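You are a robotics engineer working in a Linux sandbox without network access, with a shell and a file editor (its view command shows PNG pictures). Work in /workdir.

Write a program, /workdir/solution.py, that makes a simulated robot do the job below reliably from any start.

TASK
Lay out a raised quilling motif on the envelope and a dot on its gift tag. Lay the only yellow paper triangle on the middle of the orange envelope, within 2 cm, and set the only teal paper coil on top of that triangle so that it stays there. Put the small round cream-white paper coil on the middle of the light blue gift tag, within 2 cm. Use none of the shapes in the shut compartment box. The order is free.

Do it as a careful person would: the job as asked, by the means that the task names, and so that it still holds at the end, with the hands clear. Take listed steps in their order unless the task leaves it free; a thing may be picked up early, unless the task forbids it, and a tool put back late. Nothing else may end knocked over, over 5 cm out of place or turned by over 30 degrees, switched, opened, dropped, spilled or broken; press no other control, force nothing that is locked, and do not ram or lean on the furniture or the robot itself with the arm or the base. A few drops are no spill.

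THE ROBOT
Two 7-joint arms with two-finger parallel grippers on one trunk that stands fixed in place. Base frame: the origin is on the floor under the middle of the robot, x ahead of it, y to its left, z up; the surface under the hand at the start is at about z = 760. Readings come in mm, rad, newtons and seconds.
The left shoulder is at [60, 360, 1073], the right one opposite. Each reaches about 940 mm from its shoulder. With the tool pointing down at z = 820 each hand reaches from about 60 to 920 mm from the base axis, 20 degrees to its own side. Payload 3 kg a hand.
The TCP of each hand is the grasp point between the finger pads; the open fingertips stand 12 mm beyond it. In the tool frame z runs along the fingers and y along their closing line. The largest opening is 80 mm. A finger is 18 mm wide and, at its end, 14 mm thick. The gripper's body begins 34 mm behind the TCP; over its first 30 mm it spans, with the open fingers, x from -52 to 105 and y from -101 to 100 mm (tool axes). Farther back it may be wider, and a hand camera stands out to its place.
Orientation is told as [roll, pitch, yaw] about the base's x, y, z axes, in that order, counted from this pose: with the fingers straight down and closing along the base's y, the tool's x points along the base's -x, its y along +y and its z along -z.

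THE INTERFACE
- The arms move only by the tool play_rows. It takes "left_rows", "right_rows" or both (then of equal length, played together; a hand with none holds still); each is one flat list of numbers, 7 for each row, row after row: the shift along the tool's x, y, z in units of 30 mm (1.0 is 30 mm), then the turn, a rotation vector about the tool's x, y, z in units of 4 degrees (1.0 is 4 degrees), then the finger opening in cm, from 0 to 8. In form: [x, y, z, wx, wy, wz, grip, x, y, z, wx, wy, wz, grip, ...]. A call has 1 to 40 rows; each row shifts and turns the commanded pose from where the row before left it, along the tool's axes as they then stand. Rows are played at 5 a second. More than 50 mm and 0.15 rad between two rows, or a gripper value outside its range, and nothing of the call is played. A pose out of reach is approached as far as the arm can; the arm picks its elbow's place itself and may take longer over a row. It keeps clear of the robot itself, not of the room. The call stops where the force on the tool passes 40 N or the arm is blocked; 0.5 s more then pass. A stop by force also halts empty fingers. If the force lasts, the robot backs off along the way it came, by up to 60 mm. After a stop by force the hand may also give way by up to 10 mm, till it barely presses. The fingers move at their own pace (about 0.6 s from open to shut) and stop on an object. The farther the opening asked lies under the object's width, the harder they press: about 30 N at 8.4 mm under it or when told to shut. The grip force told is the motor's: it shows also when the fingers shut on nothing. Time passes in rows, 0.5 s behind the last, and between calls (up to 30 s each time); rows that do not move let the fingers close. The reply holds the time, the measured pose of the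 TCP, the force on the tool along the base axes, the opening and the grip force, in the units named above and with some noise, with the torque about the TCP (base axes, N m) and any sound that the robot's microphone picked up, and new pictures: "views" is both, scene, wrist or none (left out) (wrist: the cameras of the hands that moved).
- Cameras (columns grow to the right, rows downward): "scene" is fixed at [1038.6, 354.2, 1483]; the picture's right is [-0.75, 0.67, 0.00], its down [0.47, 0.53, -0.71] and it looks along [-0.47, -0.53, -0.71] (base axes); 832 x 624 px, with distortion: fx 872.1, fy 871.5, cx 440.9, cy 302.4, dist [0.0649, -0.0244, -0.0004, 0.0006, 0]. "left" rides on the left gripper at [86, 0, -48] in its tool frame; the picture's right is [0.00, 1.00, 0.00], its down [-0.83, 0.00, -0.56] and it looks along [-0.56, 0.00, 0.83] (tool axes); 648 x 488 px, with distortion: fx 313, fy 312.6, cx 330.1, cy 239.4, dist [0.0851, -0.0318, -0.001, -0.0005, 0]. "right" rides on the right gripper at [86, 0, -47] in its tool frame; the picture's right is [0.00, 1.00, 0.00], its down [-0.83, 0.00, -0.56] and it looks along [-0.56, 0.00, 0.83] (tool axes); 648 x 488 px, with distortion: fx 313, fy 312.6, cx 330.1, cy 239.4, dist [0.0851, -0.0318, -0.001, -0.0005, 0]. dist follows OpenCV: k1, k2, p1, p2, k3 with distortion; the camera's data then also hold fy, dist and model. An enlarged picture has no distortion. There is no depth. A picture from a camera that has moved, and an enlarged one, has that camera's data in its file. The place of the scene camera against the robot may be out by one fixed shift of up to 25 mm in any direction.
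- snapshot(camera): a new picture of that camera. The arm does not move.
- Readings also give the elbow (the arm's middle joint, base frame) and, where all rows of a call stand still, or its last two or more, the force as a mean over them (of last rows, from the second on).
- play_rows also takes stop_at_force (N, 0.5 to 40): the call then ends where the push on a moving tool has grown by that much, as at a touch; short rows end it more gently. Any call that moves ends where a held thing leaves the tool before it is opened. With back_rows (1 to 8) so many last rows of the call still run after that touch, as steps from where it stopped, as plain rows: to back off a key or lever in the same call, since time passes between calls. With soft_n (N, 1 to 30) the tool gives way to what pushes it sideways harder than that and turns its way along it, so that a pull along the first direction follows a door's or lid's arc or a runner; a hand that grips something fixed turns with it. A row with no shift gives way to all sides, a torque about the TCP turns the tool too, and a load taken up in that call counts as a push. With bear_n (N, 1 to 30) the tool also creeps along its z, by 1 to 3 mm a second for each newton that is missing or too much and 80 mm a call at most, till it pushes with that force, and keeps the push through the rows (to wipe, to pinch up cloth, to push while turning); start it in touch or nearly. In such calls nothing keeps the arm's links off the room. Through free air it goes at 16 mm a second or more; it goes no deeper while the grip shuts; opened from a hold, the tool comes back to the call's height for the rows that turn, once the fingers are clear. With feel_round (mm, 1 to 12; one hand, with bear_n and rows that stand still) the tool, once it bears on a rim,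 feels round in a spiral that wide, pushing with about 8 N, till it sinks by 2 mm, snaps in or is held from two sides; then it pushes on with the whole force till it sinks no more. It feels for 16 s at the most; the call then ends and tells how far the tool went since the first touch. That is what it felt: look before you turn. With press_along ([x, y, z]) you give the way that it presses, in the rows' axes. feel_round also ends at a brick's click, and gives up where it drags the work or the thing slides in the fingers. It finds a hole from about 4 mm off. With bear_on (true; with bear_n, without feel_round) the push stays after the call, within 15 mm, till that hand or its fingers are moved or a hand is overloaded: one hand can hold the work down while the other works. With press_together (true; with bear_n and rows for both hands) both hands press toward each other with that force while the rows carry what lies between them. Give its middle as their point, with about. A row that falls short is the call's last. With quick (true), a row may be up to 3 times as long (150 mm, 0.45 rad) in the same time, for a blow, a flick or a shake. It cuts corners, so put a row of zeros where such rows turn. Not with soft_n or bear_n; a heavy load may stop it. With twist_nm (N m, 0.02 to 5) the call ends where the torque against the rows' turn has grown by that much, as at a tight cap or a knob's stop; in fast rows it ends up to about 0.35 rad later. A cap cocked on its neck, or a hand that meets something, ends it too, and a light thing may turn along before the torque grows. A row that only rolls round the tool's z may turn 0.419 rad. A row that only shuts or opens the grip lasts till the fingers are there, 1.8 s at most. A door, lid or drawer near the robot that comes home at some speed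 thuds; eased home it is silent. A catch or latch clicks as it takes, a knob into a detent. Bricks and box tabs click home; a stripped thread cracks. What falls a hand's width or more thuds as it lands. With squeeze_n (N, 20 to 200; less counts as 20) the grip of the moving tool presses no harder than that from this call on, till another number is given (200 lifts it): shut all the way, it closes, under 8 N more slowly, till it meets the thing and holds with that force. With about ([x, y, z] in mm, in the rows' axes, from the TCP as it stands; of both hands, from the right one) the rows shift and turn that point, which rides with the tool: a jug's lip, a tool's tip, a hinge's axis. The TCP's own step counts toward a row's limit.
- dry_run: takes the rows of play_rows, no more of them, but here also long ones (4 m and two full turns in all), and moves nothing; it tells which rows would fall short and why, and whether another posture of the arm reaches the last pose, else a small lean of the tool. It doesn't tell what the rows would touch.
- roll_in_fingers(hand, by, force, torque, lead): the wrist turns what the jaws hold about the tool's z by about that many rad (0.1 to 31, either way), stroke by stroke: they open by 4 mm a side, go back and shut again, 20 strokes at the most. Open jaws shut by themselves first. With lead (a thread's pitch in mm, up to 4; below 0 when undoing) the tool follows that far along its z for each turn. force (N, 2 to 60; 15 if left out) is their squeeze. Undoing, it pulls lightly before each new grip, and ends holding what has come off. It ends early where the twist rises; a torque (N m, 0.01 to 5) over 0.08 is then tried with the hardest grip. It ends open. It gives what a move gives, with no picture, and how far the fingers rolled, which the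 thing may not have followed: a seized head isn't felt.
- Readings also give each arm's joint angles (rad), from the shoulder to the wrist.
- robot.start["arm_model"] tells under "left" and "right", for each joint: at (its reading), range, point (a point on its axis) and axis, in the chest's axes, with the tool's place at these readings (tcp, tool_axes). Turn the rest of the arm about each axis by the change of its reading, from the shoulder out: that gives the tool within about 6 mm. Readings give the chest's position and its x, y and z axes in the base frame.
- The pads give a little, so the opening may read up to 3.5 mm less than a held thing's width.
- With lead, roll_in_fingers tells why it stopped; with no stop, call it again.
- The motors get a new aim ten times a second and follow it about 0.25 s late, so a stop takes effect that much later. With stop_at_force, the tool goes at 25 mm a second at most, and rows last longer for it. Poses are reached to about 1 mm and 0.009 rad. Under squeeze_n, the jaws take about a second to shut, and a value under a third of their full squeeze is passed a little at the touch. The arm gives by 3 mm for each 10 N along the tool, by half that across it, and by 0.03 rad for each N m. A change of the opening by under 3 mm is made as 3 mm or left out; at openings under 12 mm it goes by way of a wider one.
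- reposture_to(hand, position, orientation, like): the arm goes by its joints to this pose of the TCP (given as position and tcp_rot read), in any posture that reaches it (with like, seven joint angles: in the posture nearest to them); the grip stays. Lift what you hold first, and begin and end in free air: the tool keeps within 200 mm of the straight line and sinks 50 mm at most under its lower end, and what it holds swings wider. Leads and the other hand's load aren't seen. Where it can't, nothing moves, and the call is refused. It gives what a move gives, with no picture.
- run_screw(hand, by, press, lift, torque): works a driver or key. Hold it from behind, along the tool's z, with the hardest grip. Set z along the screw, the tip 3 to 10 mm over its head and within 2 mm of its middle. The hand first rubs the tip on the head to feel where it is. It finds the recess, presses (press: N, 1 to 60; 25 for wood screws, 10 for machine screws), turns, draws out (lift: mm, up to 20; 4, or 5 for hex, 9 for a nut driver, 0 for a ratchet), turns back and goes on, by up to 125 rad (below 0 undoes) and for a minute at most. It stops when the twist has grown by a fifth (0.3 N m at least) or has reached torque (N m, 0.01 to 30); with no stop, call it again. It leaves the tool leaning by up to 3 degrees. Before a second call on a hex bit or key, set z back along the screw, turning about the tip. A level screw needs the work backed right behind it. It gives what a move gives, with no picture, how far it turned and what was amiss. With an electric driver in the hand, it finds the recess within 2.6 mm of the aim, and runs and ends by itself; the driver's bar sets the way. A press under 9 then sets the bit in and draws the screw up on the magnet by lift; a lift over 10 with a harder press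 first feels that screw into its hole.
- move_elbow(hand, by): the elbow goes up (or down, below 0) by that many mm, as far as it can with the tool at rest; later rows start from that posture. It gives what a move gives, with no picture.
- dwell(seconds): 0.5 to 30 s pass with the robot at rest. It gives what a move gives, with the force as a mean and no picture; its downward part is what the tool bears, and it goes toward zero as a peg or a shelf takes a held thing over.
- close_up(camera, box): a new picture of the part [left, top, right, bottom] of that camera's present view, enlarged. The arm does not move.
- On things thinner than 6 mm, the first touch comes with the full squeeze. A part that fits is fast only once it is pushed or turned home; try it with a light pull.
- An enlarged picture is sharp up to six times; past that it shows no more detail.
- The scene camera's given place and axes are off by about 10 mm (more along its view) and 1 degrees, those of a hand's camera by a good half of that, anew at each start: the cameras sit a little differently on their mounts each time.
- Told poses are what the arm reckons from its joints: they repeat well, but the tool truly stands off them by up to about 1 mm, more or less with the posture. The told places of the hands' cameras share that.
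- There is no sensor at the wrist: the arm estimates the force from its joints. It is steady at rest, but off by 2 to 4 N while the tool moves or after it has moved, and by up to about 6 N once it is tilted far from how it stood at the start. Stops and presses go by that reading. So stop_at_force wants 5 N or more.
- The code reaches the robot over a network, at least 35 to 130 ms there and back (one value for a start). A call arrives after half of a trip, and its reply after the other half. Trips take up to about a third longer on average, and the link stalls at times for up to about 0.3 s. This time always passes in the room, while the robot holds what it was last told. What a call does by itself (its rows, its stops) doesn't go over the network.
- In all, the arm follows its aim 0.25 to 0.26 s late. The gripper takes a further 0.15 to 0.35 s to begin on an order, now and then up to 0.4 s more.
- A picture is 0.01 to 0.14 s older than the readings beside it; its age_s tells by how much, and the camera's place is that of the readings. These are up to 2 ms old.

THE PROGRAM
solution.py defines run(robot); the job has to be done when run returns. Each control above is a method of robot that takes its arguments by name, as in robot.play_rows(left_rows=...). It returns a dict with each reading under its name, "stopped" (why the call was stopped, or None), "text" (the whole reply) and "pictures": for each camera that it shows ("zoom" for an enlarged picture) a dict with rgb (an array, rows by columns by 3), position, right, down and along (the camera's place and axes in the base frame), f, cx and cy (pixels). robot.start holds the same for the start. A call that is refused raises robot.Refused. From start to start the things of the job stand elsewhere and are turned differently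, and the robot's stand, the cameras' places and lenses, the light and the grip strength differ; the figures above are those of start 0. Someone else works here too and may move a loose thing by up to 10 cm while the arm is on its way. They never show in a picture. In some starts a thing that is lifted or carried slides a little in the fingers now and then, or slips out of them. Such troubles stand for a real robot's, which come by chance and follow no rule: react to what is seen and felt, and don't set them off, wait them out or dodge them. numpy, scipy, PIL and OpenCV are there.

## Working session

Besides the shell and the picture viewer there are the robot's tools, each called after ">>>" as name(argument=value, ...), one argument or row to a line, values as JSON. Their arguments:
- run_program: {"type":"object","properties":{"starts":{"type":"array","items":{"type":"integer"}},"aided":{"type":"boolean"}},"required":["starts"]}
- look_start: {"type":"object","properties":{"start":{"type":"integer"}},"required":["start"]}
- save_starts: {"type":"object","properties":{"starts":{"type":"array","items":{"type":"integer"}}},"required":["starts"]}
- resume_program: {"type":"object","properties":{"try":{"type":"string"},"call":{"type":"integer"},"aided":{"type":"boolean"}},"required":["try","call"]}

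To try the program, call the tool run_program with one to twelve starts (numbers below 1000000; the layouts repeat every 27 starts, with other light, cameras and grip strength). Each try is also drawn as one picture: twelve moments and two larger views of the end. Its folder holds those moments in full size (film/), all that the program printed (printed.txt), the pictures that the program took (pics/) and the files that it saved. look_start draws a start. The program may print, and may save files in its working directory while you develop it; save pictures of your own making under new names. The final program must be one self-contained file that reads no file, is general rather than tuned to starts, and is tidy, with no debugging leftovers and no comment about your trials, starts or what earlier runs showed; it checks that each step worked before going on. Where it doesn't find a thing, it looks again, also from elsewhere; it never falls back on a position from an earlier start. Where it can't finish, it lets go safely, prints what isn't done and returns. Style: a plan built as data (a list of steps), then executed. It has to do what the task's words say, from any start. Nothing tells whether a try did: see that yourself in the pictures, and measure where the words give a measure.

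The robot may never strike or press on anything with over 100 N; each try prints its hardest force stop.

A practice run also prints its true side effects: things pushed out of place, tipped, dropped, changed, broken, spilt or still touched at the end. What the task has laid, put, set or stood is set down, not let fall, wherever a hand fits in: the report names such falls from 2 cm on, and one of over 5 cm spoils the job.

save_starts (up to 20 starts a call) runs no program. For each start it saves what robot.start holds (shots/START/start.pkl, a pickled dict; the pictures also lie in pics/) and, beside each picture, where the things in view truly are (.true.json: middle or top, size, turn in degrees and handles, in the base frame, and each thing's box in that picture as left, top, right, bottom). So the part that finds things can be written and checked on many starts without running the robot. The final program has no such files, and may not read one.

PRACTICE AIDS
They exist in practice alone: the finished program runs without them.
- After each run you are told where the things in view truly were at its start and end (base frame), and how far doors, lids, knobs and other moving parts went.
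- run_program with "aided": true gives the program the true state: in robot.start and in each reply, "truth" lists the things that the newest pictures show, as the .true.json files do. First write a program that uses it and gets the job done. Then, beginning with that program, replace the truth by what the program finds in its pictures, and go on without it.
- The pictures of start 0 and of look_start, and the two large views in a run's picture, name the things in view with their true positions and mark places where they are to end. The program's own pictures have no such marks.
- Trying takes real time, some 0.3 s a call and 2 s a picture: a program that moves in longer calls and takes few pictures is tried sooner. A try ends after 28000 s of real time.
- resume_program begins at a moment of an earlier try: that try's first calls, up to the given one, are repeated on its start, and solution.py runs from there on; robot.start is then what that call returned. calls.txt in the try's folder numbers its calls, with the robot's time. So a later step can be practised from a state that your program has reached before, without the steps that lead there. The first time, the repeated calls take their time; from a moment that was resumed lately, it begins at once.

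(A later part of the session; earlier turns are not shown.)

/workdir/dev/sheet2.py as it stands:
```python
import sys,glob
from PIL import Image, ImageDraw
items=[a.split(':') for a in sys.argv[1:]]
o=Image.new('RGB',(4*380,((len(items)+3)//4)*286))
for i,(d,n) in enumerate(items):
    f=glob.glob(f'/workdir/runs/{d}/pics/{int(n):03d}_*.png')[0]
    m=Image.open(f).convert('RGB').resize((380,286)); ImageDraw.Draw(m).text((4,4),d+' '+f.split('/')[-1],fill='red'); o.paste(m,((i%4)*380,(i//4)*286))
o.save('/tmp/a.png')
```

>>> run_program(
  starts=[2012,2013,2014,2015,2016,2017,2018,2019,2020,2021,2022,2023],
)

```text
start 2012: the program ran to its end; ended at 289 s after 166 calls; force stops 0; side effects: none; picture: runs/087_start2012/film.png
truly, at the start (base frame, mm): quilled triangle middle [533.0, 102.0, 762.0], turned -79.0 degrees; gift envelope middle [750.0, -50.0, 760.0], turned -91.0 degrees; quilled coil middle [590.0, 6.0, 762.0], turned -41.0 degrees; quilled coil middle [510.0, -189.0, 762.0], turned -6.0 degrees; gift tag middle [763.0, -228.0, 760.0], turned -46.0 degrees; craft glue tip cap middle [720.0, -350.0, 767.0], turned -90.0 degrees; tweezer leg middle [714.0, 344.0, 765.0], turned to -0.0 degrees (shut 0.0, open 6.0); craft tweezers middle [720.0, 344.0, 765.0], turned -78.0 degrees; quilled triangle middle [721.0, 93.0, 762.0], turned -90.0 degrees; craft glue bottle middle [678.0, -115.0, 772.0], turned -20.0 degrees; gift tag middle [790.0, -450.0, 760.0], turned -82.0 degrees; quilled triangle middle [824.0, 317.0, 766.0], turned -90.0 degrees; orange envelope flap middle [749.0, -134.0, 760.0], turned to -0.0 degrees (shut 0.0, open 178.0); orange envelope end middle [751.0, 24.0, 760.0], turned to 0.1 degrees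 (shut 0.0, open 70.0); orange envelope end middle [749.0, -124.0, 761.0], turned to -0.6 degrees (shut 0.0, open 70.0); quilled triangle middle [848.0, 315.0, 766.0], turned -90.0 degrees
truly, at the end (base frame, mm): quilled triangle middle [751.0, -51.0, 764.0], turned -24.0 degrees; gift envelope middle [751.0, -50.0, 760.0], turned -91.0 degrees; quilled coil middle [749.0, -51.0, 769.0], turned -42.0 degrees; quilled coil middle [762.0, -229.0, 763.0], turned -4.0 degrees; gift tag middle [763.0, -228.0, 760.0], turned -46.0 degrees; craft tweezers middle [720.0, 344.0, 765.0], turned -78.0 degrees; tweezer leg middle [714.0, 344.0, 765.0], turned to -0.0 degrees (shut 0.0, open 6.0); craft glue tip cap middle [720.0, -350.0, 767.0], turned -90.0 degrees; green envelope end middle [696.0, -629.0, 760.0], turned to 0.1 degrees (shut 0.0, open 70.0); gift tag middle [790.0, -450.0, 760.0], turned -82.0 degrees; gift envelope middle [770.0, -625.0, 760.0], turned 3.0 degrees
truly, parts that move: tweezer leg turns from 0 (shut) to 6 (open) degrees: -0 at the start, -0 to -0 on the way, -0 at the end; orange envelope flap turns from 0 (shut) to 178 (open) degrees: -0 at the start, -0 to -0 on the way, -0 at the end; orange envelope end turns from 0 (shut) to 70 (open) degrees: 0.1 at the start, 0 to 0.1 on the way, 0.1 at the end; orange envelope end turns from 0 (shut) to 70 (open) degrees: -0.6 at the start, -1.1 to -0.5 on the way, -0.6 at the end; orange envelope end turns from 0 (shut) to 70 (open) degrees: 0.1 at the start, -0.7 to 0.1 on the way, -0.7 at the end; compartment box lid turns from 0 (shut) to 115 (open) degrees: -0 at the start, -0 to -0 on the way, -0 at the end; green envelope end turns from 0 (shut) to 70 (open) degrees: 0.1 at the start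, 0.1 to 0.1 on the way, 0.1 at the end; orange envelope end turns from 0 (shut) to 70 (open) degrees: -0.6 at the start, -1.1 to -0.5 on the way, -0.7 at the end
Checked: the yellow triangle lies 56 mm from the middle of the orange envelope.
Done: the motif is on the envelope and the dot is on the tag.

start 2013: the program ran to its end; ended at 254 s after 140 calls; force stops 0; side effects: none; picture: runs/087_start2013/film.png
truly, at the start (base frame, mm): quilled triangle middle [613.0, 194.0, 762.0], turned -94.0 degrees; gift envelope middle [700.0, 50.0, 760.0], turned -91.0 degrees; quilled coil middle [596.0, 312.0, 762.0], turned -34.0 degrees; quilled coil middle [381.0, -163.0, 762.0], turned 29.0 degrees; gift tag middle [749.0, -110.0, 760.0], turned 38.0 degrees; craft glue bottle middle [628.0, -15.0, 772.0], turned -20.0 degrees; craft glue tip cap middle [670.0, -250.0, 767.0], turned -90.0 degrees; orange envelope flap middle [699.0, -34.0, 760.0], turned to -0.0 degrees (shut 0.0, open 178.0); quilled triangle middle [671.0, 193.0, 762.0], turned -90.0 degrees; craft glue nozzle middle [643.0, 28.0, 772.0], turned -20.0 degrees; orange envelope end middle [699.0, -24.0, 761.0], turned to -0.6 degrees (shut 0.0, open 70.0); tweezer leg middle [664.0, 444.0, 765.0], turned to -0.0 degrees (shut 0.0, open 6.0); craft tweezers middle [670.0, 444.0, 765.0], turned -78.0 degrees; orange envelope end middle [701.0, 124.0, 760.0], turned to 0.1 degrees (shut 0.0, open 70.0); gift tag middle [740.0, -350.0, 760.0], turned -82.0 degrees; quilled triangle middle [800.0, 0.0, 763.0], turned -90.0 degrees
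truly, at the end (base frame, mm): quilled triangle middle [702.0, 50.0, 764.0], turned -25.0 degrees; gift envelope middle [700.0, 50.0, 760.0], turned -91.0 degrees; quilled coil middle [701.0, 50.0, 769.0], turned -34.0 degrees; quilled coil middle [750.0, -110.0, 763.0], turned 27.0 degrees; gift tag middle [749.0, -110.0, 760.0], turned 38.0 degrees; green envelope end middle [646.0, -529.0, 760.0], turned to 0.1 degrees (shut 0.0, open 70.0); gift envelope middle [720.0, -525.0, 760.0], turned 3.0 degrees; craft glue tip cap middle [670.0, -250.0, 767.0], turned -90.0 degrees; gift tag middle [740.0, -350.0, 760.0], turned -82.0 degrees; quilled triangle middle [671.0, 193.0, 762.0], turned -90.0 degrees; green envelope end middle [794.0, -521.0, 761.0], turned to -0.6 degrees (shut 0.0, open 70.0); compartment box lid middle [818.0, 495.0, 783.0], turned to -0.0 degrees (shut 0.0, open 115.0); compartment box middle [822.0, 495.0, 772.0], turned -90.0 degrees
truly, parts that move: orange envelope flap turns from 0 (shut) to 178 (open) degrees: -0 at the start, -0 to -0 on the way, -0 at the end; orange envelope end turns from 0 (shut) to 70 (open) degrees: -0.6 at the start, -1.1 to -0.5 on the way, -0.6 at the end; tweezer leg turns from 0 (shut) to 6 (open) degrees: -0 at the start, -0 to -0 on the way, -0 at the end; orange envelope end turns from 0 (shut) to 70 (open) degrees: 0.1 at the start, 0 to 0.1 on the way, 0.1 at the end; orange envelope end turns from 0 (shut) to 70 (open) degrees: 0.1 at the start, -0.6 to 0.1 on the way, -0.6 at the end; green envelope end turns from 0 (shut) to 70 (open) degrees: 0.1 at the start, 0.1 to 0.1 on the way, 0.1 at the end; green envelope end turns from 0 (shut) to 70 (open) degrees: 0.1 at the start, 0.1 to 0.1 on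 the way, 0.1 at the end; green envelope end turns from 0 (shut) to 70 (open) degrees: -0.6 at the start, -0.6 to -0.6 on the way, -0.6 at the end
Done: the motif is on the envelope and the dot is on the tag.

start 2014: the program ran to its end; ended at 389 s after 217 calls; force stops 0; side effects: none; picture: runs/087_start2014/film.png
truly, at the start (base frame, mm): quilled triangle middle [498.0, 148.0, 762.0], turned -94.0 degrees; gift envelope middle [700.0, 0.0, 760.0], turned -91.0 degrees; quilled coil middle [569.0, 123.0, 762.0], turned 110.0 degrees; quilled coil middle [429.0, -175.0, 762.0], turned -93.0 degrees; gift tag middle [739.0, -207.0, 760.0], turned 55.0 degrees; craft glue tip cap middle [670.0, -300.0, 767.0], turned -90.0 degrees; quilled triangle middle [671.0, 143.0, 762.0], turned -90.0 degrees; craft glue bottle middle [628.0, -65.0, 772.0], turned -20.0 degrees; tweezer leg middle [664.0, 394.0, 765.0], turned to -0.0 degrees (shut 0.0, open 6.0); orange envelope end middle [701.0, 74.0, 760.0], turned to 0.1 degrees (shut 0.0, open 70.0); craft tweezers middle [670.0, 394.0, 765.0], turned -78.0 degrees; orange envelope flap middle [699.0, -84.0, 760.0], turned to -0.0 degrees (shut 0.0, open 178.0); gift tag middle [740.0, -400.0, 760.0], turned -82.0 degrees; orange envelope end middle [699.0, -74.0, 761.0], turned to -0.6 degrees (shut 0.0, open 70.0); craft glue nozzle middle [643.0, -22.0, 772.0], turned -20.0 degrees; quilled triangle middle [773.0, 367.0, 766.0], turned -90.0 degrees
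truly, at the end (base frame, mm): quilled triangle middle [702.0, 0.0, 764.0], turned -23.0 degrees; gift envelope middle [700.0, 0.0, 760.0], turned -91.0 degrees; quilled coil middle [699.0, 0.0, 769.0], turned 174.0 degrees; quilled coil middle [739.0, -207.0, 763.0], turned -93.0 degrees; gift tag middle [739.0, -207.0, 760.0], turned 55.0 degrees; tweezer leg middle [664.0, 394.0, 765.0], turned to -0.0 degrees (shut 0.0, open 6.0); craft tweezers middle [670.0, 394.0, 765.0], turned -78.0 degrees; green envelope end middle [646.0, -579.0, 760.0], turned to 0.1 degrees (shut 0.0, open 70.0); craft glue tip cap middle [670.0, -300.0, 767.0], turned -90.0 degrees; gift tag middle [740.0, -400.0, 760.0], turned -82.0 degrees; gift envelope middle [720.0, -575.0, 760.0], turned 3.0 degrees; green envelope end middle [794.0, -571.0, 761.0], turned to -0.6 degrees (shut 0.0, open 70.0); compartment box middle [822.0, 445.0, 772.0], turned -90.0 degrees; quilled triangle middle [671.0, 143.0, 762.0], turned -90.0 degrees
truly, parts that move: tweezer leg turns from 0 (shut) to 6 (open) degrees: -0 at the start, -0 to -0 on the way, -0 at the end; orange envelope end turns from 0 (shut) to 70 (open) degrees: 0.1 at the start, 0 to 0.1 on the way, 0.1 at the end; orange envelope flap turns from 0 (shut) to 178 (open) degrees: -0 at the start, -0 to -0 on the way, -0 at the end; orange envelope end turns from 0 (shut) to 70 (open) degrees: -0.6 at the start, -0.6 to -0.6 on the way, -0.6 at the end; orange envelope end turns from 0 (shut) to 70 (open) degrees: 0.1 at the start, -0.6 to 0.1 on the way, -0.6 at the end; green envelope end turns from 0 (shut) to 70 (open) degrees: 0.1 at the start, 0.1 to 0.1 on the way, 0.1 at the end; green envelope end turns from 0 (shut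) to 70 (open) degrees: 0.1 at the start, 0.1 to 0.1 on the way, 0.1 at the end; green envelope end turns from 0 (shut) to 70 (open) degrees: -0.6 at the start, -0.6 to -0.6 on the way, -0.6 at the end
Setback: the fingers did not close on the teal coil.
Checked: the teal coil lies 222 mm from the middle of the yellow triangle.
Done: the motif is on the envelope and the dot is on the tag.

start 2015: the program ran to its end; ended at 232 s after 137 calls; force stops 0; side effects: none; picture: runs/087_start2015/film.png
truly, at the start (base frame, mm): quilled triangle middle [427.0, 109.0, 762.0], turned -28.0 degrees; gift envelope middle [700.0, 50.0, 760.0], turned -91.0 degrees; quilled coil middle [565.0, 74.0, 762.0], turned -15.0 degrees; quilled coil middle [494.0, -72.0, 762.0], turned 142.0 degrees; gift tag middle [649.0, -168.0, 760.0], turned -130.0 degrees; craft glue tip cap middle [670.0, -250.0, 767.0], turned -90.0 degrees; quilled triangle middle [671.0, 193.0, 762.0], turned -90.0 degrees; craft glue nozzle middle [643.0, 28.0, 772.0], turned -20.0 degrees; orange envelope end middle [701.0, 124.0, 760.0], turned to 0.1 degrees (shut 0.0, open 70.0); craft glue bottle middle [628.0, -15.0, 772.0], turned -20.0 degrees; gift tag middle [740.0, -350.0, 760.0], turned -82.0 degrees; orange envelope flap middle [699.0, -34.0, 760.0], turned to -0.0 degrees (shut 0.0, open 178.0); orange envelope end middle [699.0, -24.0, 761.0], turned to -0.6 degrees (shut 0.0, open 70.0); quilled triangle middle [753.0, 66.0, 762.0], turned -90.0 degrees; quilled triangle middle [774.0, 95.0, 762.0], turned -90.0 degrees; quilled triangle middle [794.0, 78.0, 762.0], turned -90.0 degrees
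truly, at the end (base frame, mm): quilled triangle middle [701.0, 49.0, 764.0], turned -26.0 degrees; gift envelope middle [700.0, 50.0, 760.0], turned -91.0 degrees; quilled coil middle [700.0, 49.0, 769.0], turned -16.0 degrees; quilled coil middle [648.0, -168.0, 763.0], turned 140.0 degrees; gift tag middle [649.0, -168.0, 760.0], turned -130.0 degrees; tweezer leg middle [664.0, 444.0, 765.0], turned to -0.0 degrees (shut 0.0, open 6.0); green envelope end middle [646.0, -529.0, 760.0], turned to 0.1 degrees (shut 0.0, open 70.0); craft tweezers middle [670.0, 444.0, 765.0], turned -78.0 degrees; gift envelope middle [720.0, -525.0, 760.0], turned 3.0 degrees; craft glue tip cap middle [670.0, -250.0, 767.0], turned -90.0 degrees; gift tag middle [740.0, -350.0, 760.0], turned -82.0 degrees; quilled triangle middle [671.0, 193.0, 762.0], turned -90.0 degrees; green envelope end middle [794.0, -521.0, 761.0], turned to -0.6 degrees (shut 0.0, open 70.0); compartment box middle [822.0, 495.0, 772.0], turned -90.0 degrees
truly, parts that move: orange envelope end turns from 0 (shut) to 70 (open) degrees: 0.1 at the start, 0 to 0.1 on the way, 0.1 at the end; orange envelope flap turns from 0 (shut) to 178 (open) degrees: -0 at the start, -0 to -0 on the way, -0 at the end; orange envelope end turns from 0 (shut) to 70 (open) degrees: -0.6 at the start, -1.1 to -0.5 on the way, -0.6 at the end; green envelope end turns from 0 (shut) to 70 (open) degrees: 0.1 at the start, 0.1 to 0.1 on the way, 0.1 at the end; green envelope end turns from 0 (shut) to 70 (open) degrees: 0.1 at the start, 0.1 to 0.1 on the way, 0.1 at the end; orange envelope end turns from 0 (shut) to 70 (open) degrees: 0.1 at the start, -0.6 to 0.1 on the way, -0.6 at the end; green envelope end turns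 from 0 (shut) to 70 (open) degrees: -0.6 at the start, -0.6 to -0.6 on the way, -0.6 at the end; tweezer leg turns from 0 (shut) to 6 (open) degrees: -0 at the start, -0 to -0 on the way, -0 at the end
Done: the motif is on the envelope and the dot is on the tag.

start 2016: the program ran to its end; ended at 259 s after 143 calls; force stops 0; side effects: none; picture: runs/087_start2016/film.png
truly, at the start (base frame, mm): quilled triangle middle [530.0, 158.0, 762.0], turned -90.0 degrees; gift envelope middle [650.0, 0.0, 760.0], turned -91.0 degrees; quilled coil middle [568.0, 175.0, 762.0], turned -81.0 degrees; quilled coil middle [452.0, -117.0, 762.0], turned 132.0 degrees; gift tag middle [637.0, -177.0, 760.0], turned -59.0 degrees; quilled triangle middle [621.0, 143.0, 762.0], turned -90.0 degrees; orange envelope end middle [651.0, 74.0, 760.0], turned to 0.1 degrees (shut 0.0, open 70.0); craft glue tip cap middle [620.0, -300.0, 767.0], turned -90.0 degrees; craft glue nozzle middle [593.0, -22.0, 772.0], turned -20.0 degrees; tweezer leg middle [614.0, 394.0, 765.0], turned to -0.0 degrees (shut 0.0, open 6.0); craft glue bottle middle [578.0, -65.0, 772.0], turned -20.0 degrees; quilled triangle middle [723.0, 46.0, 762.0], turned -90.0 degrees; quilled triangle middle [703.0, 16.0, 762.0], turned -90.0 degrees; craft tweezers middle [620.0, 394.0, 765.0], turned -78.0 degrees; gift tag middle [690.0, -400.0, 760.0], turned -82.0 degrees; quilled triangle middle [744.0, 28.0, 762.0], turned -90.0 degrees
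truly, at the end (base frame, mm): quilled triangle middle [652.0, -1.0, 764.0], turned -22.0 degrees; gift envelope middle [650.0, 0.0, 760.0], turned -91.0 degrees; quilled coil middle [650.0, -1.0, 769.0], turned -81.0 degrees; quilled coil middle [638.0, -178.0, 763.0], turned 132.0 degrees; gift tag middle [637.0, -177.0, 760.0], turned -59.0 degrees; craft tweezers middle [620.0, 394.0, 765.0], turned -78.0 degrees; tweezer leg middle [614.0, 394.0, 765.0], turned to -0.0 degrees (shut 0.0, open 6.0); green envelope end middle [596.0, -579.0, 760.0], turned to 0.1 degrees (shut 0.0, open 70.0); craft glue tip cap middle [620.0, -300.0, 767.0], turned -90.0 degrees; gift tag middle [690.0, -400.0, 760.0], turned -82.0 degrees; gift envelope middle [670.0, -575.0, 760.0], turned 3.0 degrees; compartment box lid middle [768.0, 445.0, 783.0], turned to -0.0 degrees (shut 0.0, open 115.0); compartment box middle [772.0, 445.0, 772.0], turned -90.0 degrees; green envelope end middle [744.0, -571.0, 761.0], turned to -0.6 degrees (shut 0.0, open 70.0); quilled triangle middle [621.0, 143.0, 762.0], turned -90.0 degrees
truly, parts that move: orange envelope end turns from 0 (shut) to 70 (open) degrees: 0.1 at the start, -0.6 to 0.1 on the way, -0.6 at the end; tweezer leg turns from 0 (shut) to 6 (open) degrees: -0 at the start, -0 to -0 on the way, -0 at the end; green envelope end turns from 0 (shut) to 70 (open) degrees: 0.1 at the start, 0.1 to 0.1 on the way, 0.1 at the end; green envelope end turns from 0 (shut) to 70 (open) degrees: 0.1 at the start, 0.1 to 0.1 on the way, 0.1 at the end; green envelope end turns from 0 (shut) to 70 (open) degrees: -0.6 at the start, -0.6 to -0.6 on the way, -0.6 at the end; orange envelope flap turns from 0 (shut) to 178 (open)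 degrees: -0 at the start, -0 to -0 on the way, -0 at the end; orange envelope end turns from 0 (shut) to 70 (open) degrees: -0.6 at the start, -1.1 to -0.5 on the way, -0.6 at the end; orange envelope end turns from 0 (shut) to 70 (open) degrees: 0.1 at the start, 0 to 0.1 on the way, 0.1 at the end
Done: the motif is on the envelope and the dot is on the tag.

start 2017: the program ran to its end; ended at 251 s after 146 calls; force stops 0; side effects: none; picture: runs/087_start2017/film.png
truly, at the start (base frame, mm): quilled triangle middle [520.0, 106.0, 762.0], turned 33.0 degrees; gift envelope middle [650.0, -50.0, 760.0], turned -91.0 degrees; quilled coil middle [552.0, 68.0, 762.0], turned -91.0 degrees; quilled coil middle [488.0, -121.0, 762.0], turned -114.0 degrees; gift tag middle [621.0, -428.0, 760.0], turned -84.0 degrees; craft glue tip cap middle [620.0, -350.0, 767.0], turned -90.0 degrees; gift tag middle [690.0, -450.0, 760.0], turned -82.0 degrees; quilled triangle middle [621.0, 93.0, 762.0], turned -90.0 degrees; craft glue nozzle middle [593.0, -72.0, 772.0], turned -20.0 degrees; orange envelope end middle [651.0, 24.0, 760.0], turned to 0.1 degrees (shut 0.0, open 70.0); green envelope end middle [596.0, -629.0, 760.0], turned to 0.1 degrees (shut 0.0, open 70.0); craft glue bottle middle [578.0, -115.0, 772.0], turned -20.0 degrees; gift envelope middle [670.0, -625.0, 760.0], turned 3.0 degrees; quilled triangle middle [703.0, -34.0, 762.0], turned -90.0 degrees; quilled triangle middle [723.0, -5.0, 762.0], turned -90.0 degrees; orange envelope end middle [649.0, -124.0, 761.0], turned to -0.6 degrees (shut 0.0, open 70.0)
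truly, at the end (base frame, mm): quilled triangle middle [653.0, -52.0, 764.0], turned -22.0 degrees; gift envelope middle [650.0, -50.0, 760.0], turned -91.0 degrees; quilled coil middle [650.0, -52.0, 769.0], turned -90.0 degrees; quilled coil middle [620.0, -428.0, 763.0], turned -113.0 degrees; gift tag middle [621.0, -428.0, 760.0], turned -84.0 degrees; craft glue tip cap middle [620.0, -350.0, 767.0], turned -90.0 degrees; green envelope end middle [596.0, -629.0, 760.0], turned to 0.1 degrees (shut 0.0, open 70.0); gift tag middle [690.0, -450.0, 760.0], turned -82.0 degrees; gift envelope middle [670.0, -625.0, 760.0], turned 3.0 degrees; compartment box lid middle [768.0, 395.0, 783.0], turned to -0.0 degrees (shut 0.0, open 115.0); compartment box middle [772.0, 395.0, 772.0], turned -90.0 degrees; green envelope end middle [744.0, -621.0, 761.0], turned to -0.6 degrees (shut 0.0, open 70.0); craft glue bottle middle [578.0, -115.0, 772.0], turned -20.0 degrees; orange envelope flap middle [649.0, -134.0, 760.0], turned to -0.0 degrees (shut 0.0, open 178.0)
truly, parts that move: orange envelope end turns from 0 (shut) to 70 (open) degrees: 0.1 at the start, 0 to 0.1 on the way, 0.1 at the end; green envelope end turns from 0 (shut) to 70 (open) degrees: 0.1 at the start, 0.1 to 0.1 on the way, 0.1 at the end; orange envelope end turns from 0 (shut) to 70 (open) degrees: -0.6 at the start, -1.1 to -0.5 on the way, -0.6 at the end; orange envelope flap turns from 0 (shut) to 178 (open) degrees: -0 at the start, -0 to -0 on the way, -0 at the end; green envelope end turns from 0 (shut) to 70 (open) degrees: 0.1 at the start, 0.1 to 0.1 on the way, 0.1 at the end; tweezer leg turns from 0 (shut) to 6 (open) degrees: -0 at the start, -0 to -0 on the way, -0 at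 the end; orange envelope end turns from 0 (shut) to 70 (open) degrees: 0.1 at the start, -0.6 to 0.1 on the way, -0.6 at the end; green envelope end turns from 0 (shut) to 70 (open) degrees: -0.6 at the start, -0.6 to -0.6 on the way, -0.6 at the end
Done: the motif is on the envelope and the dot is on the tag.

start 2018: the program ran to its end; ended at 251 s after 142 calls; force stops 0; side effects: none; picture: runs/087_start2018/film.png
truly, at the start (base frame, mm): quilled triangle middle [452.0, 71.0, 762.0], turned 105.0 degrees; gift envelope middle [700.0, 0.0, 760.0], turned -91.0 degrees; quilled coil middle [547.0, 82.0, 762.0], turned -112.0 degrees; quilled coil middle [477.0, -113.0, 762.0], turned -130.0 degrees; gift tag middle [623.0, -180.0, 760.0], turned 68.0 degrees; quilled triangle middle [671.0, 143.0, 762.0], turned -90.0 degrees; craft glue tip cap middle [670.0, -300.0, 767.0], turned -90.0 degrees; orange envelope end middle [701.0, 74.0, 760.0], turned to 0.1 degrees (shut 0.0, open 70.0); craft glue bottle middle [628.0, -65.0, 772.0], turned -20.0 degrees; craft glue nozzle middle [643.0, -22.0, 772.0], turned -20.0 degrees; orange envelope flap middle [699.0, -84.0, 760.0], turned to -0.0 degrees (shut 0.0, open 178.0); quilled triangle middle [753.0, 16.0, 762.0], turned -90.0 degrees; quilled triangle middle [773.0, 46.0, 762.0], turned -90.0 degrees; orange envelope end middle [699.0, -74.0, 761.0], turned to -0.6 degrees (shut 0.0, open 70.0); gift tag middle [740.0, -400.0, 760.0], turned -82.0 degrees; tweezer leg middle [664.0, 394.0, 765.0], turned to -0.0 degrees (shut 0.0, open 6.0)
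truly, at the end (base frame, mm): quilled triangle middle [699.0, 0.0, 764.0], turned 155.0 degrees; gift envelope middle [700.0, 0.0, 760.0], turned -91.0 degrees; quilled coil middle [700.0, -1.0, 769.0], turned -111.0 degrees; quilled coil middle [623.0, -179.0, 763.0], turned -131.0 degrees; gift tag middle [623.0, -180.0, 760.0], turned 68.0 degrees; tweezer leg middle [664.0, 394.0, 765.0], turned to -0.0 degrees (shut 0.0, open 6.0); craft tweezers middle [670.0, 394.0, 765.0], turned -78.0 degrees; green envelope end middle [646.0, -579.0, 760.0], turned to 0.1 degrees (shut 0.0, open 70.0); craft glue tip cap middle [670.0, -300.0, 767.0], turned -90.0 degrees; felt pen middle [676.0, 613.0, 765.0], turned -16.0 degrees; gift tag middle [740.0, -400.0, 760.0], turned -82.0 degrees; gift envelope middle [720.0, -575.0, 760.0], turned 3.0 degrees; quilled triangle middle [775.0, 431.0, 766.0], turned -90.0 degrees; quilled triangle middle [775.0, 394.0, 766.0], turned -90.0 degrees; quilled triangle middle [773.0, 367.0, 766.0], turned -90.0 degrees; compartment box lid middle [818.0, 445.0, 783.0], turned to -0.0 degrees (shut 0.0, open 115.0)
truly, parts that move: orange envelope end turns from 0 (shut) to 70 (open) degrees: 0.1 at the start, 0 to 0.1 on the way, 0.1 at the end; orange envelope flap turns from 0 (shut) to 178 (open) degrees: -0 at the start, -0 to -0 on the way, -0 at the end; orange envelope end turns from 0 (shut) to 70 (open) degrees: -0.6 at the start, -1.1 to -0.5 on the way, -0.6 at the end; tweezer leg turns from 0 (shut) to 6 (open) degrees: -0 at the start, -0 to -0 on the way, -0 at the end; green envelope end turns from 0 (shut) to 70 (open) degrees: 0.1 at the start, -0.6 to 0.1 on the way, 0.1 at the end; green envelope end turns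 from 0 (shut) to 70 (open) degrees: 0.1 at the start, 0.1 to 0.1 on the way, 0.1 at the end; orange envelope end turns from 0 (shut) to 70 (open) degrees: 0.1 at the start, -0.6 to 0.1 on the way, -0.6 at the end; green envelope end turns from 0 (shut) to 70 (open) degrees: -0.6 at the start, -0.6 to -0.6 on the way, -0.6 at the end
Done: the motif is on the envelope and the dot is on the tag.

start 2019: the program ran to its end; ended at 265 s after 152 calls; force stops 0; side effects: none; picture: runs/087_start2019/film.png
truly, at the start (base frame, mm): quilled triangle middle [560.0, 124.0, 762.0], turned 169.0 degrees; gift envelope middle [700.0, 0.0, 760.0], turned -91.0 degrees; quilled coil middle [562.0, 17.0, 762.0], turned 32.0 degrees; quilled coil middle [501.0, -117.0, 762.0], turned 13.0 degrees; gift tag middle [706.0, -170.0, 760.0], turned -88.0 degrees; craft glue tip cap middle [670.0, -300.0, 767.0], turned -90.0 degrees; craft glue bottle middle [628.0, -65.0, 772.0], turned -20.0 degrees; orange envelope flap middle [699.0, -84.0, 760.0], turned to -0.0 degrees (shut 0.0, open 178.0); orange envelope end middle [699.0, -74.0, 761.0], turned to -0.6 degrees (shut 0.0, open 70.0); quilled triangle middle [671.0, 143.0, 762.0], turned -90.0 degrees; tweezer leg middle [664.0, 394.0, 765.0], turned to -0.0 degrees (shut 0.0, open 6.0); craft glue nozzle middle [643.0, -22.0, 772.0], turned -20.0 degrees; gift tag middle [740.0, -400.0, 760.0], turned -82.0 degrees; craft tweezers middle [670.0, 394.0, 765.0], turned -78.0 degrees; quilled triangle middle [773.0, 367.0, 766.0], turned -90.0 degrees; quilled triangle middle [775.0, 394.0, 766.0], turned -90.0 degrees
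truly, at the end (base frame, mm): quilled triangle middle [699.0, 0.0, 764.0], turned 157.0 degrees; gift envelope middle [700.0, 0.0, 760.0], turned -91.0 degrees; quilled coil middle [699.0, -2.0, 769.0], turned 32.0 degrees; quilled coil middle [705.0, -171.0, 763.0], turned -4.0 degrees; gift tag middle [706.0, -170.0, 760.0], turned -88.0 degrees; green envelope end middle [646.0, -579.0, 760.0], turned to 0.1 degrees (shut 0.0, open 70.0); craft glue tip cap middle [670.0, -300.0, 767.0], turned -90.0 degrees; gift tag middle [740.0, -400.0, 760.0], turned -82.0 degrees; gift envelope middle [720.0, -575.0, 760.0], turned 3.0 degrees; green envelope end middle [794.0, -571.0, 761.0], turned to -0.6 degrees (shut 0.0, open 70.0); quilled triangle middle [671.0, 143.0, 762.0], turned -90.0 degrees
truly, parts that move: orange envelope flap turns from 0 (shut) to 178 (open) degrees: -0 at the start, -0 to -0 on the way, -0 at the end; orange envelope end turns from 0 (shut) to 70 (open) degrees: -0.6 at the start, -0.6 to 0.1 on the way, -0.6 at the end; tweezer leg turns from 0 (shut) to 6 (open) degrees: -0 at the start, -0 to -0 on the way, -0 at the end; green envelope end turns from 0 (shut) to 70 (open) degrees: 0.1 at the start, 0.1 to 0.1 on the way, 0.1 at the end; green envelope end turns from 0 (shut) to 70 (open) degrees: 0.1 at the start, 0.1 to 0.1 on the way, 0.1 at the end; green envelope end turns from 0 (shut) to 70 (open) degrees: -0.6 at the start, -0.6 to -0.6 on the way, -0.6 at the end; orange envelope end turns from 0 (shut) to 70 (open) degrees: -0.6 at the start, -1.1 to -0.5 on the way, -0.6 at the end; orange envelope end turns from 0 (shut) to 70 (open) degrees: 0.1 at the start, 0 to 0.1 on the way, 0.1 at the end
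Done: the motif is on the envelope and the dot is on the tag.

start 2020: the program ran to its end; ended at 234 s after 135 calls; force stops 0; side effects: none; picture: runs/087_start2020/film.png
truly, at the start (base frame, mm): quilled triangle middle [563.0, 112.0, 762.0], turned -130.0 degrees; gift envelope middle [750.0, 50.0, 760.0], turned -91.0 degrees; quilled coil middle [603.0, 209.0, 762.0], turned 122.0 degrees; quilled coil middle [456.0, -141.0, 762.0], turned -10.0 degrees; gift tag middle [673.0, -161.0, 760.0], turned 173.0 degrees; craft glue tip cap middle [720.0, -250.0, 767.0], turned -90.0 degrees; quilled triangle middle [721.0, 193.0, 762.0], turned -90.0 degrees; craft glue bottle middle [678.0, -15.0, 772.0], turned -20.0 degrees; orange envelope end middle [751.0, 124.0, 760.0], turned to 0.1 degrees (shut 0.0, open 70.0); tweezer leg middle [714.0, 444.0, 765.0], turned to -0.0 degrees (shut 0.0, open 6.0); craft tweezers middle [720.0, 444.0, 765.0], turned -78.0 degrees; craft glue nozzle middle [693.0, 28.0, 772.0], turned -20.0 degrees; gift tag middle [790.0, -350.0, 760.0], turned -82.0 degrees; orange envelope flap middle [749.0, -34.0, 760.0], turned to -0.0 degrees (shut 0.0, open 178.0); orange envelope end middle [749.0, -24.0, 761.0], turned to -0.6 degrees (shut 0.0, open 70.0); quilled triangle middle [803.0, 66.0, 762.0], turned -90.0 degrees
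truly, at the end (base frame, mm): quilled triangle middle [748.0, 49.0, 764.0], turned 156.0 degrees; gift envelope middle [750.0, 50.0, 760.0], turned -91.0 degrees; quilled coil middle [748.0, 48.0, 769.0], turned 121.0 degrees; quilled coil middle [673.0, -161.0, 763.0], turned -8.0 degrees; gift tag middle [673.0, -161.0, 760.0], turned 173.0 degrees; green envelope end middle [696.0, -529.0, 760.0], turned to 0.1 degrees (shut 0.0, open 70.0); gift envelope middle [770.0, -525.0, 760.0], turned 3.0 degrees; craft glue tip cap middle [720.0, -250.0, 767.0], turned -90.0 degrees; gift tag middle [790.0, -350.0, 760.0], turned -82.0 degrees; quilled triangle middle [721.0, 193.0, 762.0], turned -90.0 degrees
truly, parts that move: orange envelope end turns from 0 (shut) to 70 (open) degrees: 0.1 at the start, 0 to 0.1 on the way, 0.1 at the end; tweezer leg turns from 0 (shut) to 6 (open) degrees: -0 at the start, -0 to -0 on the way, -0 at the end; orange envelope flap turns from 0 (shut) to 178 (open) degrees: -0 at the start, -0 to -0 on the way, -0 at the end; orange envelope end turns from 0 (shut) to 70 (open) degrees: -0.6 at the start, -1.1 to -0.5 on the way, -0.6 at the end; orange envelope end turns from 0 (shut) to 70 (open) degrees: 0.1 at the start, -0.6 to 0.1 on the way, -0.6 at the end; green envelope end turns from 0 (shut) to 70 (open) degrees: 0.1 at the start, 0.1 to 0.1 on the way, 0.1 at the end; orange envelope end turns from 0 (shut) to 70 (open) degrees: -1.1 at the start, -1.1 to -0.6 on the way, -0.6 at the end
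Done: the motif is on the envelope and the dot is on the tag.

start 2021: the program ran to its end; ended at 298 s after 182 calls; force stops 0; side effects: none; picture: runs/087_start2021/film.png
truly, at the start (base frame, mm): quilled triangle middle [530.0, 208.0, 762.0], turned -90.0 degrees; gift envelope middle [650.0, 50.0, 760.0], turned -91.0 degrees; quilled coil middle [556.0, 252.0, 762.0], turned -115.0 degrees; quilled coil middle [390.0, -112.0, 762.0], turned 73.0 degrees; gift tag middle [581.0, -163.0, 760.0], turned 42.0 degrees; quilled triangle middle [621.0, 193.0, 762.0], turned -90.0 degrees; craft glue tip cap middle [620.0, -250.0, 767.0], turned -90.0 degrees; orange envelope end middle [651.0, 124.0, 760.0], turned to 0.1 degrees (shut 0.0, open 70.0); tweezer leg middle [614.0, 444.0, 765.0], turned to -0.0 degrees (shut 0.0, open 6.0); quilled triangle middle [724.0, 417.0, 766.0], turned -90.0 degrees; craft tweezers middle [620.0, 444.0, 765.0], turned -78.0 degrees; quilled triangle middle [748.0, 415.0, 766.0], turned -90.0 degrees; gift tag middle [690.0, -350.0, 760.0], turned -82.0 degrees; quilled triangle middle [725.0, 444.0, 766.0], turned -90.0 degrees; quilled triangle middle [724.0, 95.0, 762.0], turned -90.0 degrees; quilled coil middle [788.0, 422.0, 766.0], turned -90.0 degrees
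truly, at the end (base frame, mm): quilled triangle middle [651.0, 49.0, 764.0], turned -24.0 degrees; gift envelope middle [650.0, 50.0, 760.0], turned -91.0 degrees; quilled coil middle [650.0, 49.0, 769.0], turned -114.0 degrees; quilled coil middle [580.0, -164.0, 763.0], turned 73.0 degrees; gift tag middle [581.0, -163.0, 760.0], turned 42.0 degrees; green envelope end middle [596.0, -529.0, 760.0], turned to 0.1 degrees (shut 0.0, open 70.0); gift envelope middle [670.0, -525.0, 760.0], turned 3.0 degrees; craft glue tip cap middle [620.0, -250.0, 767.0], turned -90.0 degrees; gift tag middle [690.0, -350.0, 760.0], turned -82.0 degrees; green envelope end middle [744.0, -521.0, 761.0], turned to -0.6 degrees (shut 0.0, open 70.0); quilled triangle middle [621.0, 193.0, 762.0], turned -90.0 degrees
truly, parts that move: orange envelope end turns from 0 (shut) to 70 (open) degrees: 0.1 at the start, -0.6 to 0.1 on the way, -0.6 at the end; tweezer leg turns from 0 (shut) to 6 (open) degrees: -0 at the start, -0 to -0 on the way, -0 at the end; green envelope end turns from 0 (shut) to 70 (open) degrees: 0.1 at the start, 0.1 to 0.1 on the way, 0.1 at the end; green envelope end turns from 0 (shut) to 70 (open) degrees: 0.1 at the start, 0.1 to 0.1 on the way, 0.1 at the end; green envelope end turns from 0 (shut) to 70 (open) degrees: -0.6 at the start, -0.6 to -0.6 on the way, -0.6 at the end; orange envelope end turns from 0 (shut) to 70 (open) degrees: 0.1 at the start, 0 to 0.1 on the way, 0.1 at the end; orange envelope end turns from 0 (shut) to 70 (open) degrees: -0.6 at the start, -1.1 to -0.5 on the way, -0.6 at the end; orange envelope flap turns from 0 (shut) to 178 (open) degrees: -0 at the start, -0 to -0 on the way, -0 at the end
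Setback: the yellow triangle slipped out of the fingers.
Setback: the teal coil slipped out of the fingers.
Done: the motif is on the envelope and the dot is on the tag.

start 2022: the program ran to its end; ended at 262 s after 147 calls; force stops 0; side effects: none; picture: runs/087_start2022/film.png
truly, at the start (base frame, mm): quilled triangle middle [516.0, 90.0, 762.0], turned -83.0 degrees; gift envelope middle [750.0, 0.0, 760.0], turned -91.0 degrees; quilled coil middle [620.0, 33.0, 762.0], turned -40.0 degrees; quilled coil middle [600.0, -69.0, 762.0], turned 21.0 degrees; gift tag middle [755.0, -196.0, 760.0], turned -46.0 degrees; craft glue tip cap middle [720.0, -300.0, 767.0], turned -90.0 degrees; quilled triangle middle [721.0, 143.0, 762.0], turned -90.0 degrees; craft glue nozzle middle [693.0, -22.0, 772.0], turned -20.0 degrees; orange envelope end middle [751.0, 74.0, 760.0], turned to 0.1 degrees (shut 0.0, open 70.0); craft glue bottle middle [678.0, -65.0, 772.0], turned -20.0 degrees; gift tag middle [790.0, -400.0, 760.0], turned -82.0 degrees; tweezer leg middle [714.0, 394.0, 765.0], turned to -0.0 degrees (shut 0.0, open 6.0); orange envelope flap middle [749.0, -84.0, 760.0], turned to -0.0 degrees (shut 0.0, open 178.0); quilled triangle middle [803.0, 16.0, 762.0], turned -90.0 degrees; orange envelope end middle [749.0, -74.0, 761.0], turned to -0.6 degrees (shut 0.0, open 70.0); craft tweezers middle [720.0, 394.0, 765.0], turned -78.0 degrees
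truly, at the end (base frame, mm): quilled triangle middle [752.0, -1.0, 764.0], turned -25.0 degrees; gift envelope middle [750.0, 0.0, 760.0], turned -91.0 degrees; quilled coil middle [751.0, -1.0, 769.0], turned -41.0 degrees; quilled coil middle [754.0, -195.0, 763.0], turned 24.0 degrees; gift tag middle [755.0, -196.0, 760.0], turned -46.0 degrees; green envelope end middle [696.0, -579.0, 760.0], turned to 0.1 degrees (shut 0.0, open 70.0); craft glue tip cap middle [720.0, -300.0, 767.0], turned -90.0 degrees; gift envelope middle [770.0, -575.0, 760.0], turned 3.0 degrees; gift tag middle [790.0, -400.0, 760.0], turned -82.0 degrees
truly, parts that move: orange envelope end turns from 0 (shut) to 70 (open) degrees: 0.1 at the start, 0 to 0.1 on the way, 0.1 at the end; tweezer leg turns from 0 (shut) to 6 (open) degrees: -0 at the start, -0 to -0 on the way, -0 at the end; orange envelope flap turns from 0 (shut) to 178 (open) degrees: -0 at the start, -0 to -0 on the way, -0 at the end; orange envelope end turns from 0 (shut) to 70 (open) degrees: -0.6 at the start, -1.1 to -0.5 on the way, -0.6 at the end; green envelope end turns from 0 (shut) to 70 (open) degrees: 0.1 at the start, 0.1 to 0.1 on the way, 0.1 at the end; orange envelope end turns from 0 (shut) to 70 (open) degrees: 0.1 at the start, -0.6 to 0.1 on the way, -0.6 at the end
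Done: the motif is on the envelope and the dot is on the tag.

start 2023: the program ran to its end; ended at 235 s after 137 calls; force stops 0; side effects: none; picture: runs/087_start2023/film.png
truly, at the start (base frame, mm): quilled triangle middle [368.0, 110.0, 762.0], turned -176.0 degrees; gift envelope middle [650.0, 50.0, 760.0], turned -91.0 degrees; quilled coil middle [464.0, 102.0, 762.0], turned 115.0 degrees; quilled coil middle [405.0, -90.0, 762.0], turned -138.0 degrees; gift tag middle [637.0, -122.0, 760.0], turned 161.0 degrees; craft glue tip cap middle [620.0, -250.0, 767.0], turned -90.0 degrees; quilled triangle middle [621.0, 193.0, 762.0], turned -90.0 degrees; orange envelope end middle [651.0, 124.0, 760.0], turned to 0.1 degrees (shut 0.0, open 70.0); craft glue nozzle middle [593.0, 28.0, 772.0], turned -20.0 degrees; gift tag middle [690.0, -350.0, 760.0], turned -82.0 degrees; quilled triangle middle [724.0, 95.0, 762.0], turned -90.0 degrees; quilled triangle middle [703.0, 66.0, 762.0], turned -90.0 degrees; craft glue bottle middle [578.0, -15.0, 772.0], turned -20.0 degrees; quilled triangle middle [744.0, 78.0, 762.0], turned -90.0 degrees; orange envelope flap middle [649.0, -34.0, 760.0], turned to -0.0 degrees (shut 0.0, open 178.0); quilled triangle middle [753.0, 55.0, 762.0], turned -90.0 degrees
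truly, at the end (base frame, mm): quilled triangle middle [649.0, 49.0, 764.0], turned 157.0 degrees; gift envelope middle [650.0, 50.0, 760.0], turned -91.0 degrees; quilled coil middle [650.0, 49.0, 769.0], turned 114.0 degrees; quilled coil middle [637.0, -123.0, 763.0], turned -138.0 degrees; gift tag middle [637.0, -122.0, 760.0], turned 161.0 degrees; green envelope end middle [596.0, -529.0, 760.0], turned to 0.1 degrees (shut 0.0, open 70.0); gift envelope middle [670.0, -525.0, 760.0], turned 3.0 degrees; craft glue tip cap middle [620.0, -250.0, 767.0], turned -90.0 degrees; gift tag middle [690.0, -350.0, 760.0], turned -82.0 degrees; green envelope end middle [744.0, -521.0, 761.0], turned to -0.6 degrees (shut 0.0, open 70.0); quilled triangle middle [621.0, 193.0, 762.0], turned -90.0 degrees; compartment box middle [772.0, 495.0, 772.0], turned -90.0 degrees
truly, parts that move: orange envelope end turns from 0 (shut) to 70 (open) degrees: 0.1 at the start, -0.6 to 0.1 on the way, -0.6 at the end; orange envelope flap turns from 0 (shut) to 178 (open) degrees: -0 at the start, -0 to -0 on the way, -0 at the end; orange envelope end turns from 0 (shut) to 70 (open) degrees: 0.1 at the start, 0 to 0.1 on the way, 0.1 at the end; green envelope end turns from 0 (shut) to 70 (open) degrees: 0.1 at the start, 0.1 to 0.1 on the way, 0.1 at the end; tweezer leg turns from 0 (shut) to 6 (open) degrees: -0 at the start, -0 to -0 on the way, -0 at the end; orange envelope end turns from 0 (shut) to 70 (open) degrees: -0.6 at the start, -1.1 to -0.5 on the way, -0.6 at the end; green envelope end turns from 0 (shut) to 70 (open) degrees: 0.1 at the start, 0.1 to 0.1 on the way, 0.1 at the end; green envelope end turns from 0 (shut) to 70 (open) degrees: -0.6 at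 the start, -0.6 to -0.6 on the way, -0.6 at the end
Done: the motif is on the envelope and the dot is on the tag.
```

```bash
cd /workdir && cp dev/main.py dev/good_086.py && cmp solution.py dev/main.py && grep -n -E 'open\(|pickle|truth|imwrite|\.save' solution.py; A=$(ls runs/086_start2011/pics | grep png | tail -6 | cut -c1-3); python3 dev/sheet2.py $(for n in $A; do echo 086_start2011:$n; done)
```

```text
(no output)
```

View /tmp/a.png

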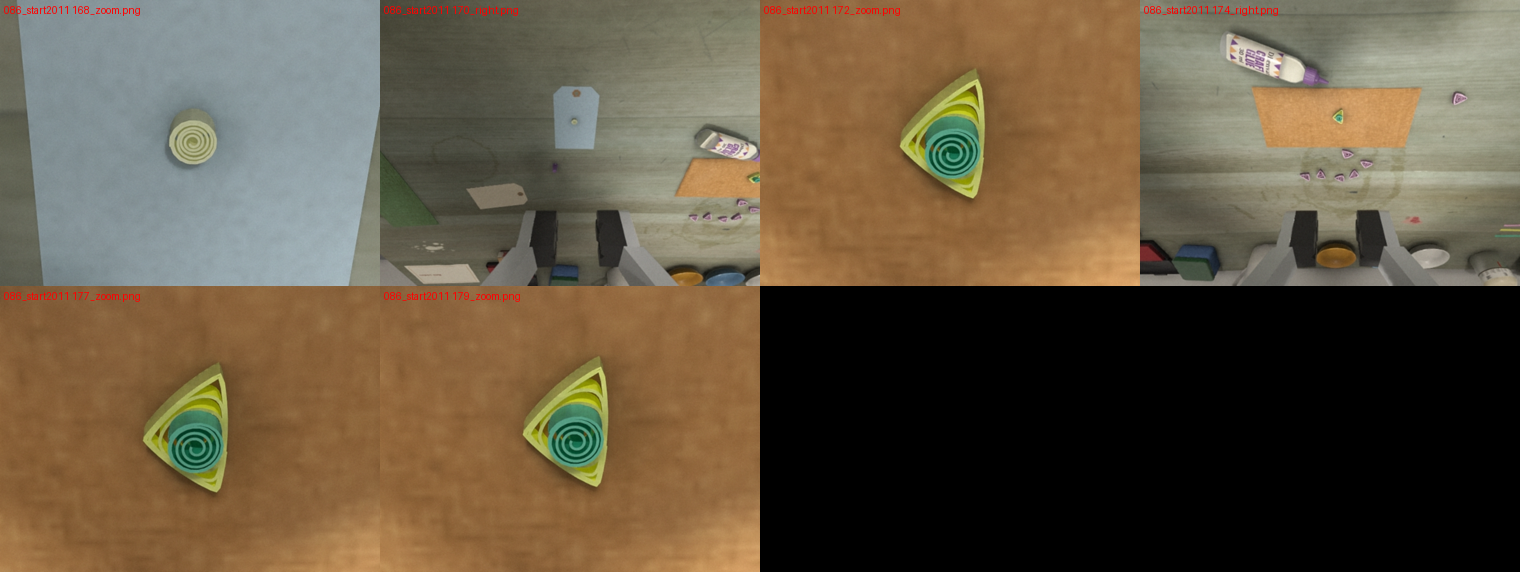

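```bash
cd /workdir && cmp solution.py dev/good_086.py && echo same && wc -l solution.py && ls -d */ | head -30; ls -d tries/087* runs/087* 2>/dev/null; find . -maxdepth 2 -name '087_start2014' -o -maxdepth 2 -name '087_start2012'
```

```text
same
1056 solution.py
dev/
pics/
runs/
shots/
start0/
runs/087_start2012
runs/087_start2013
runs/087_start2014
runs/087_start2015
runs/087_start2016
runs/087_start2017
runs/087_start2018
runs/087_start2019
runs/087_start2020
runs/087_start2021
runs/087_start2022
runs/087_start2023
./runs/087_start2014
./runs/087_start2012
```

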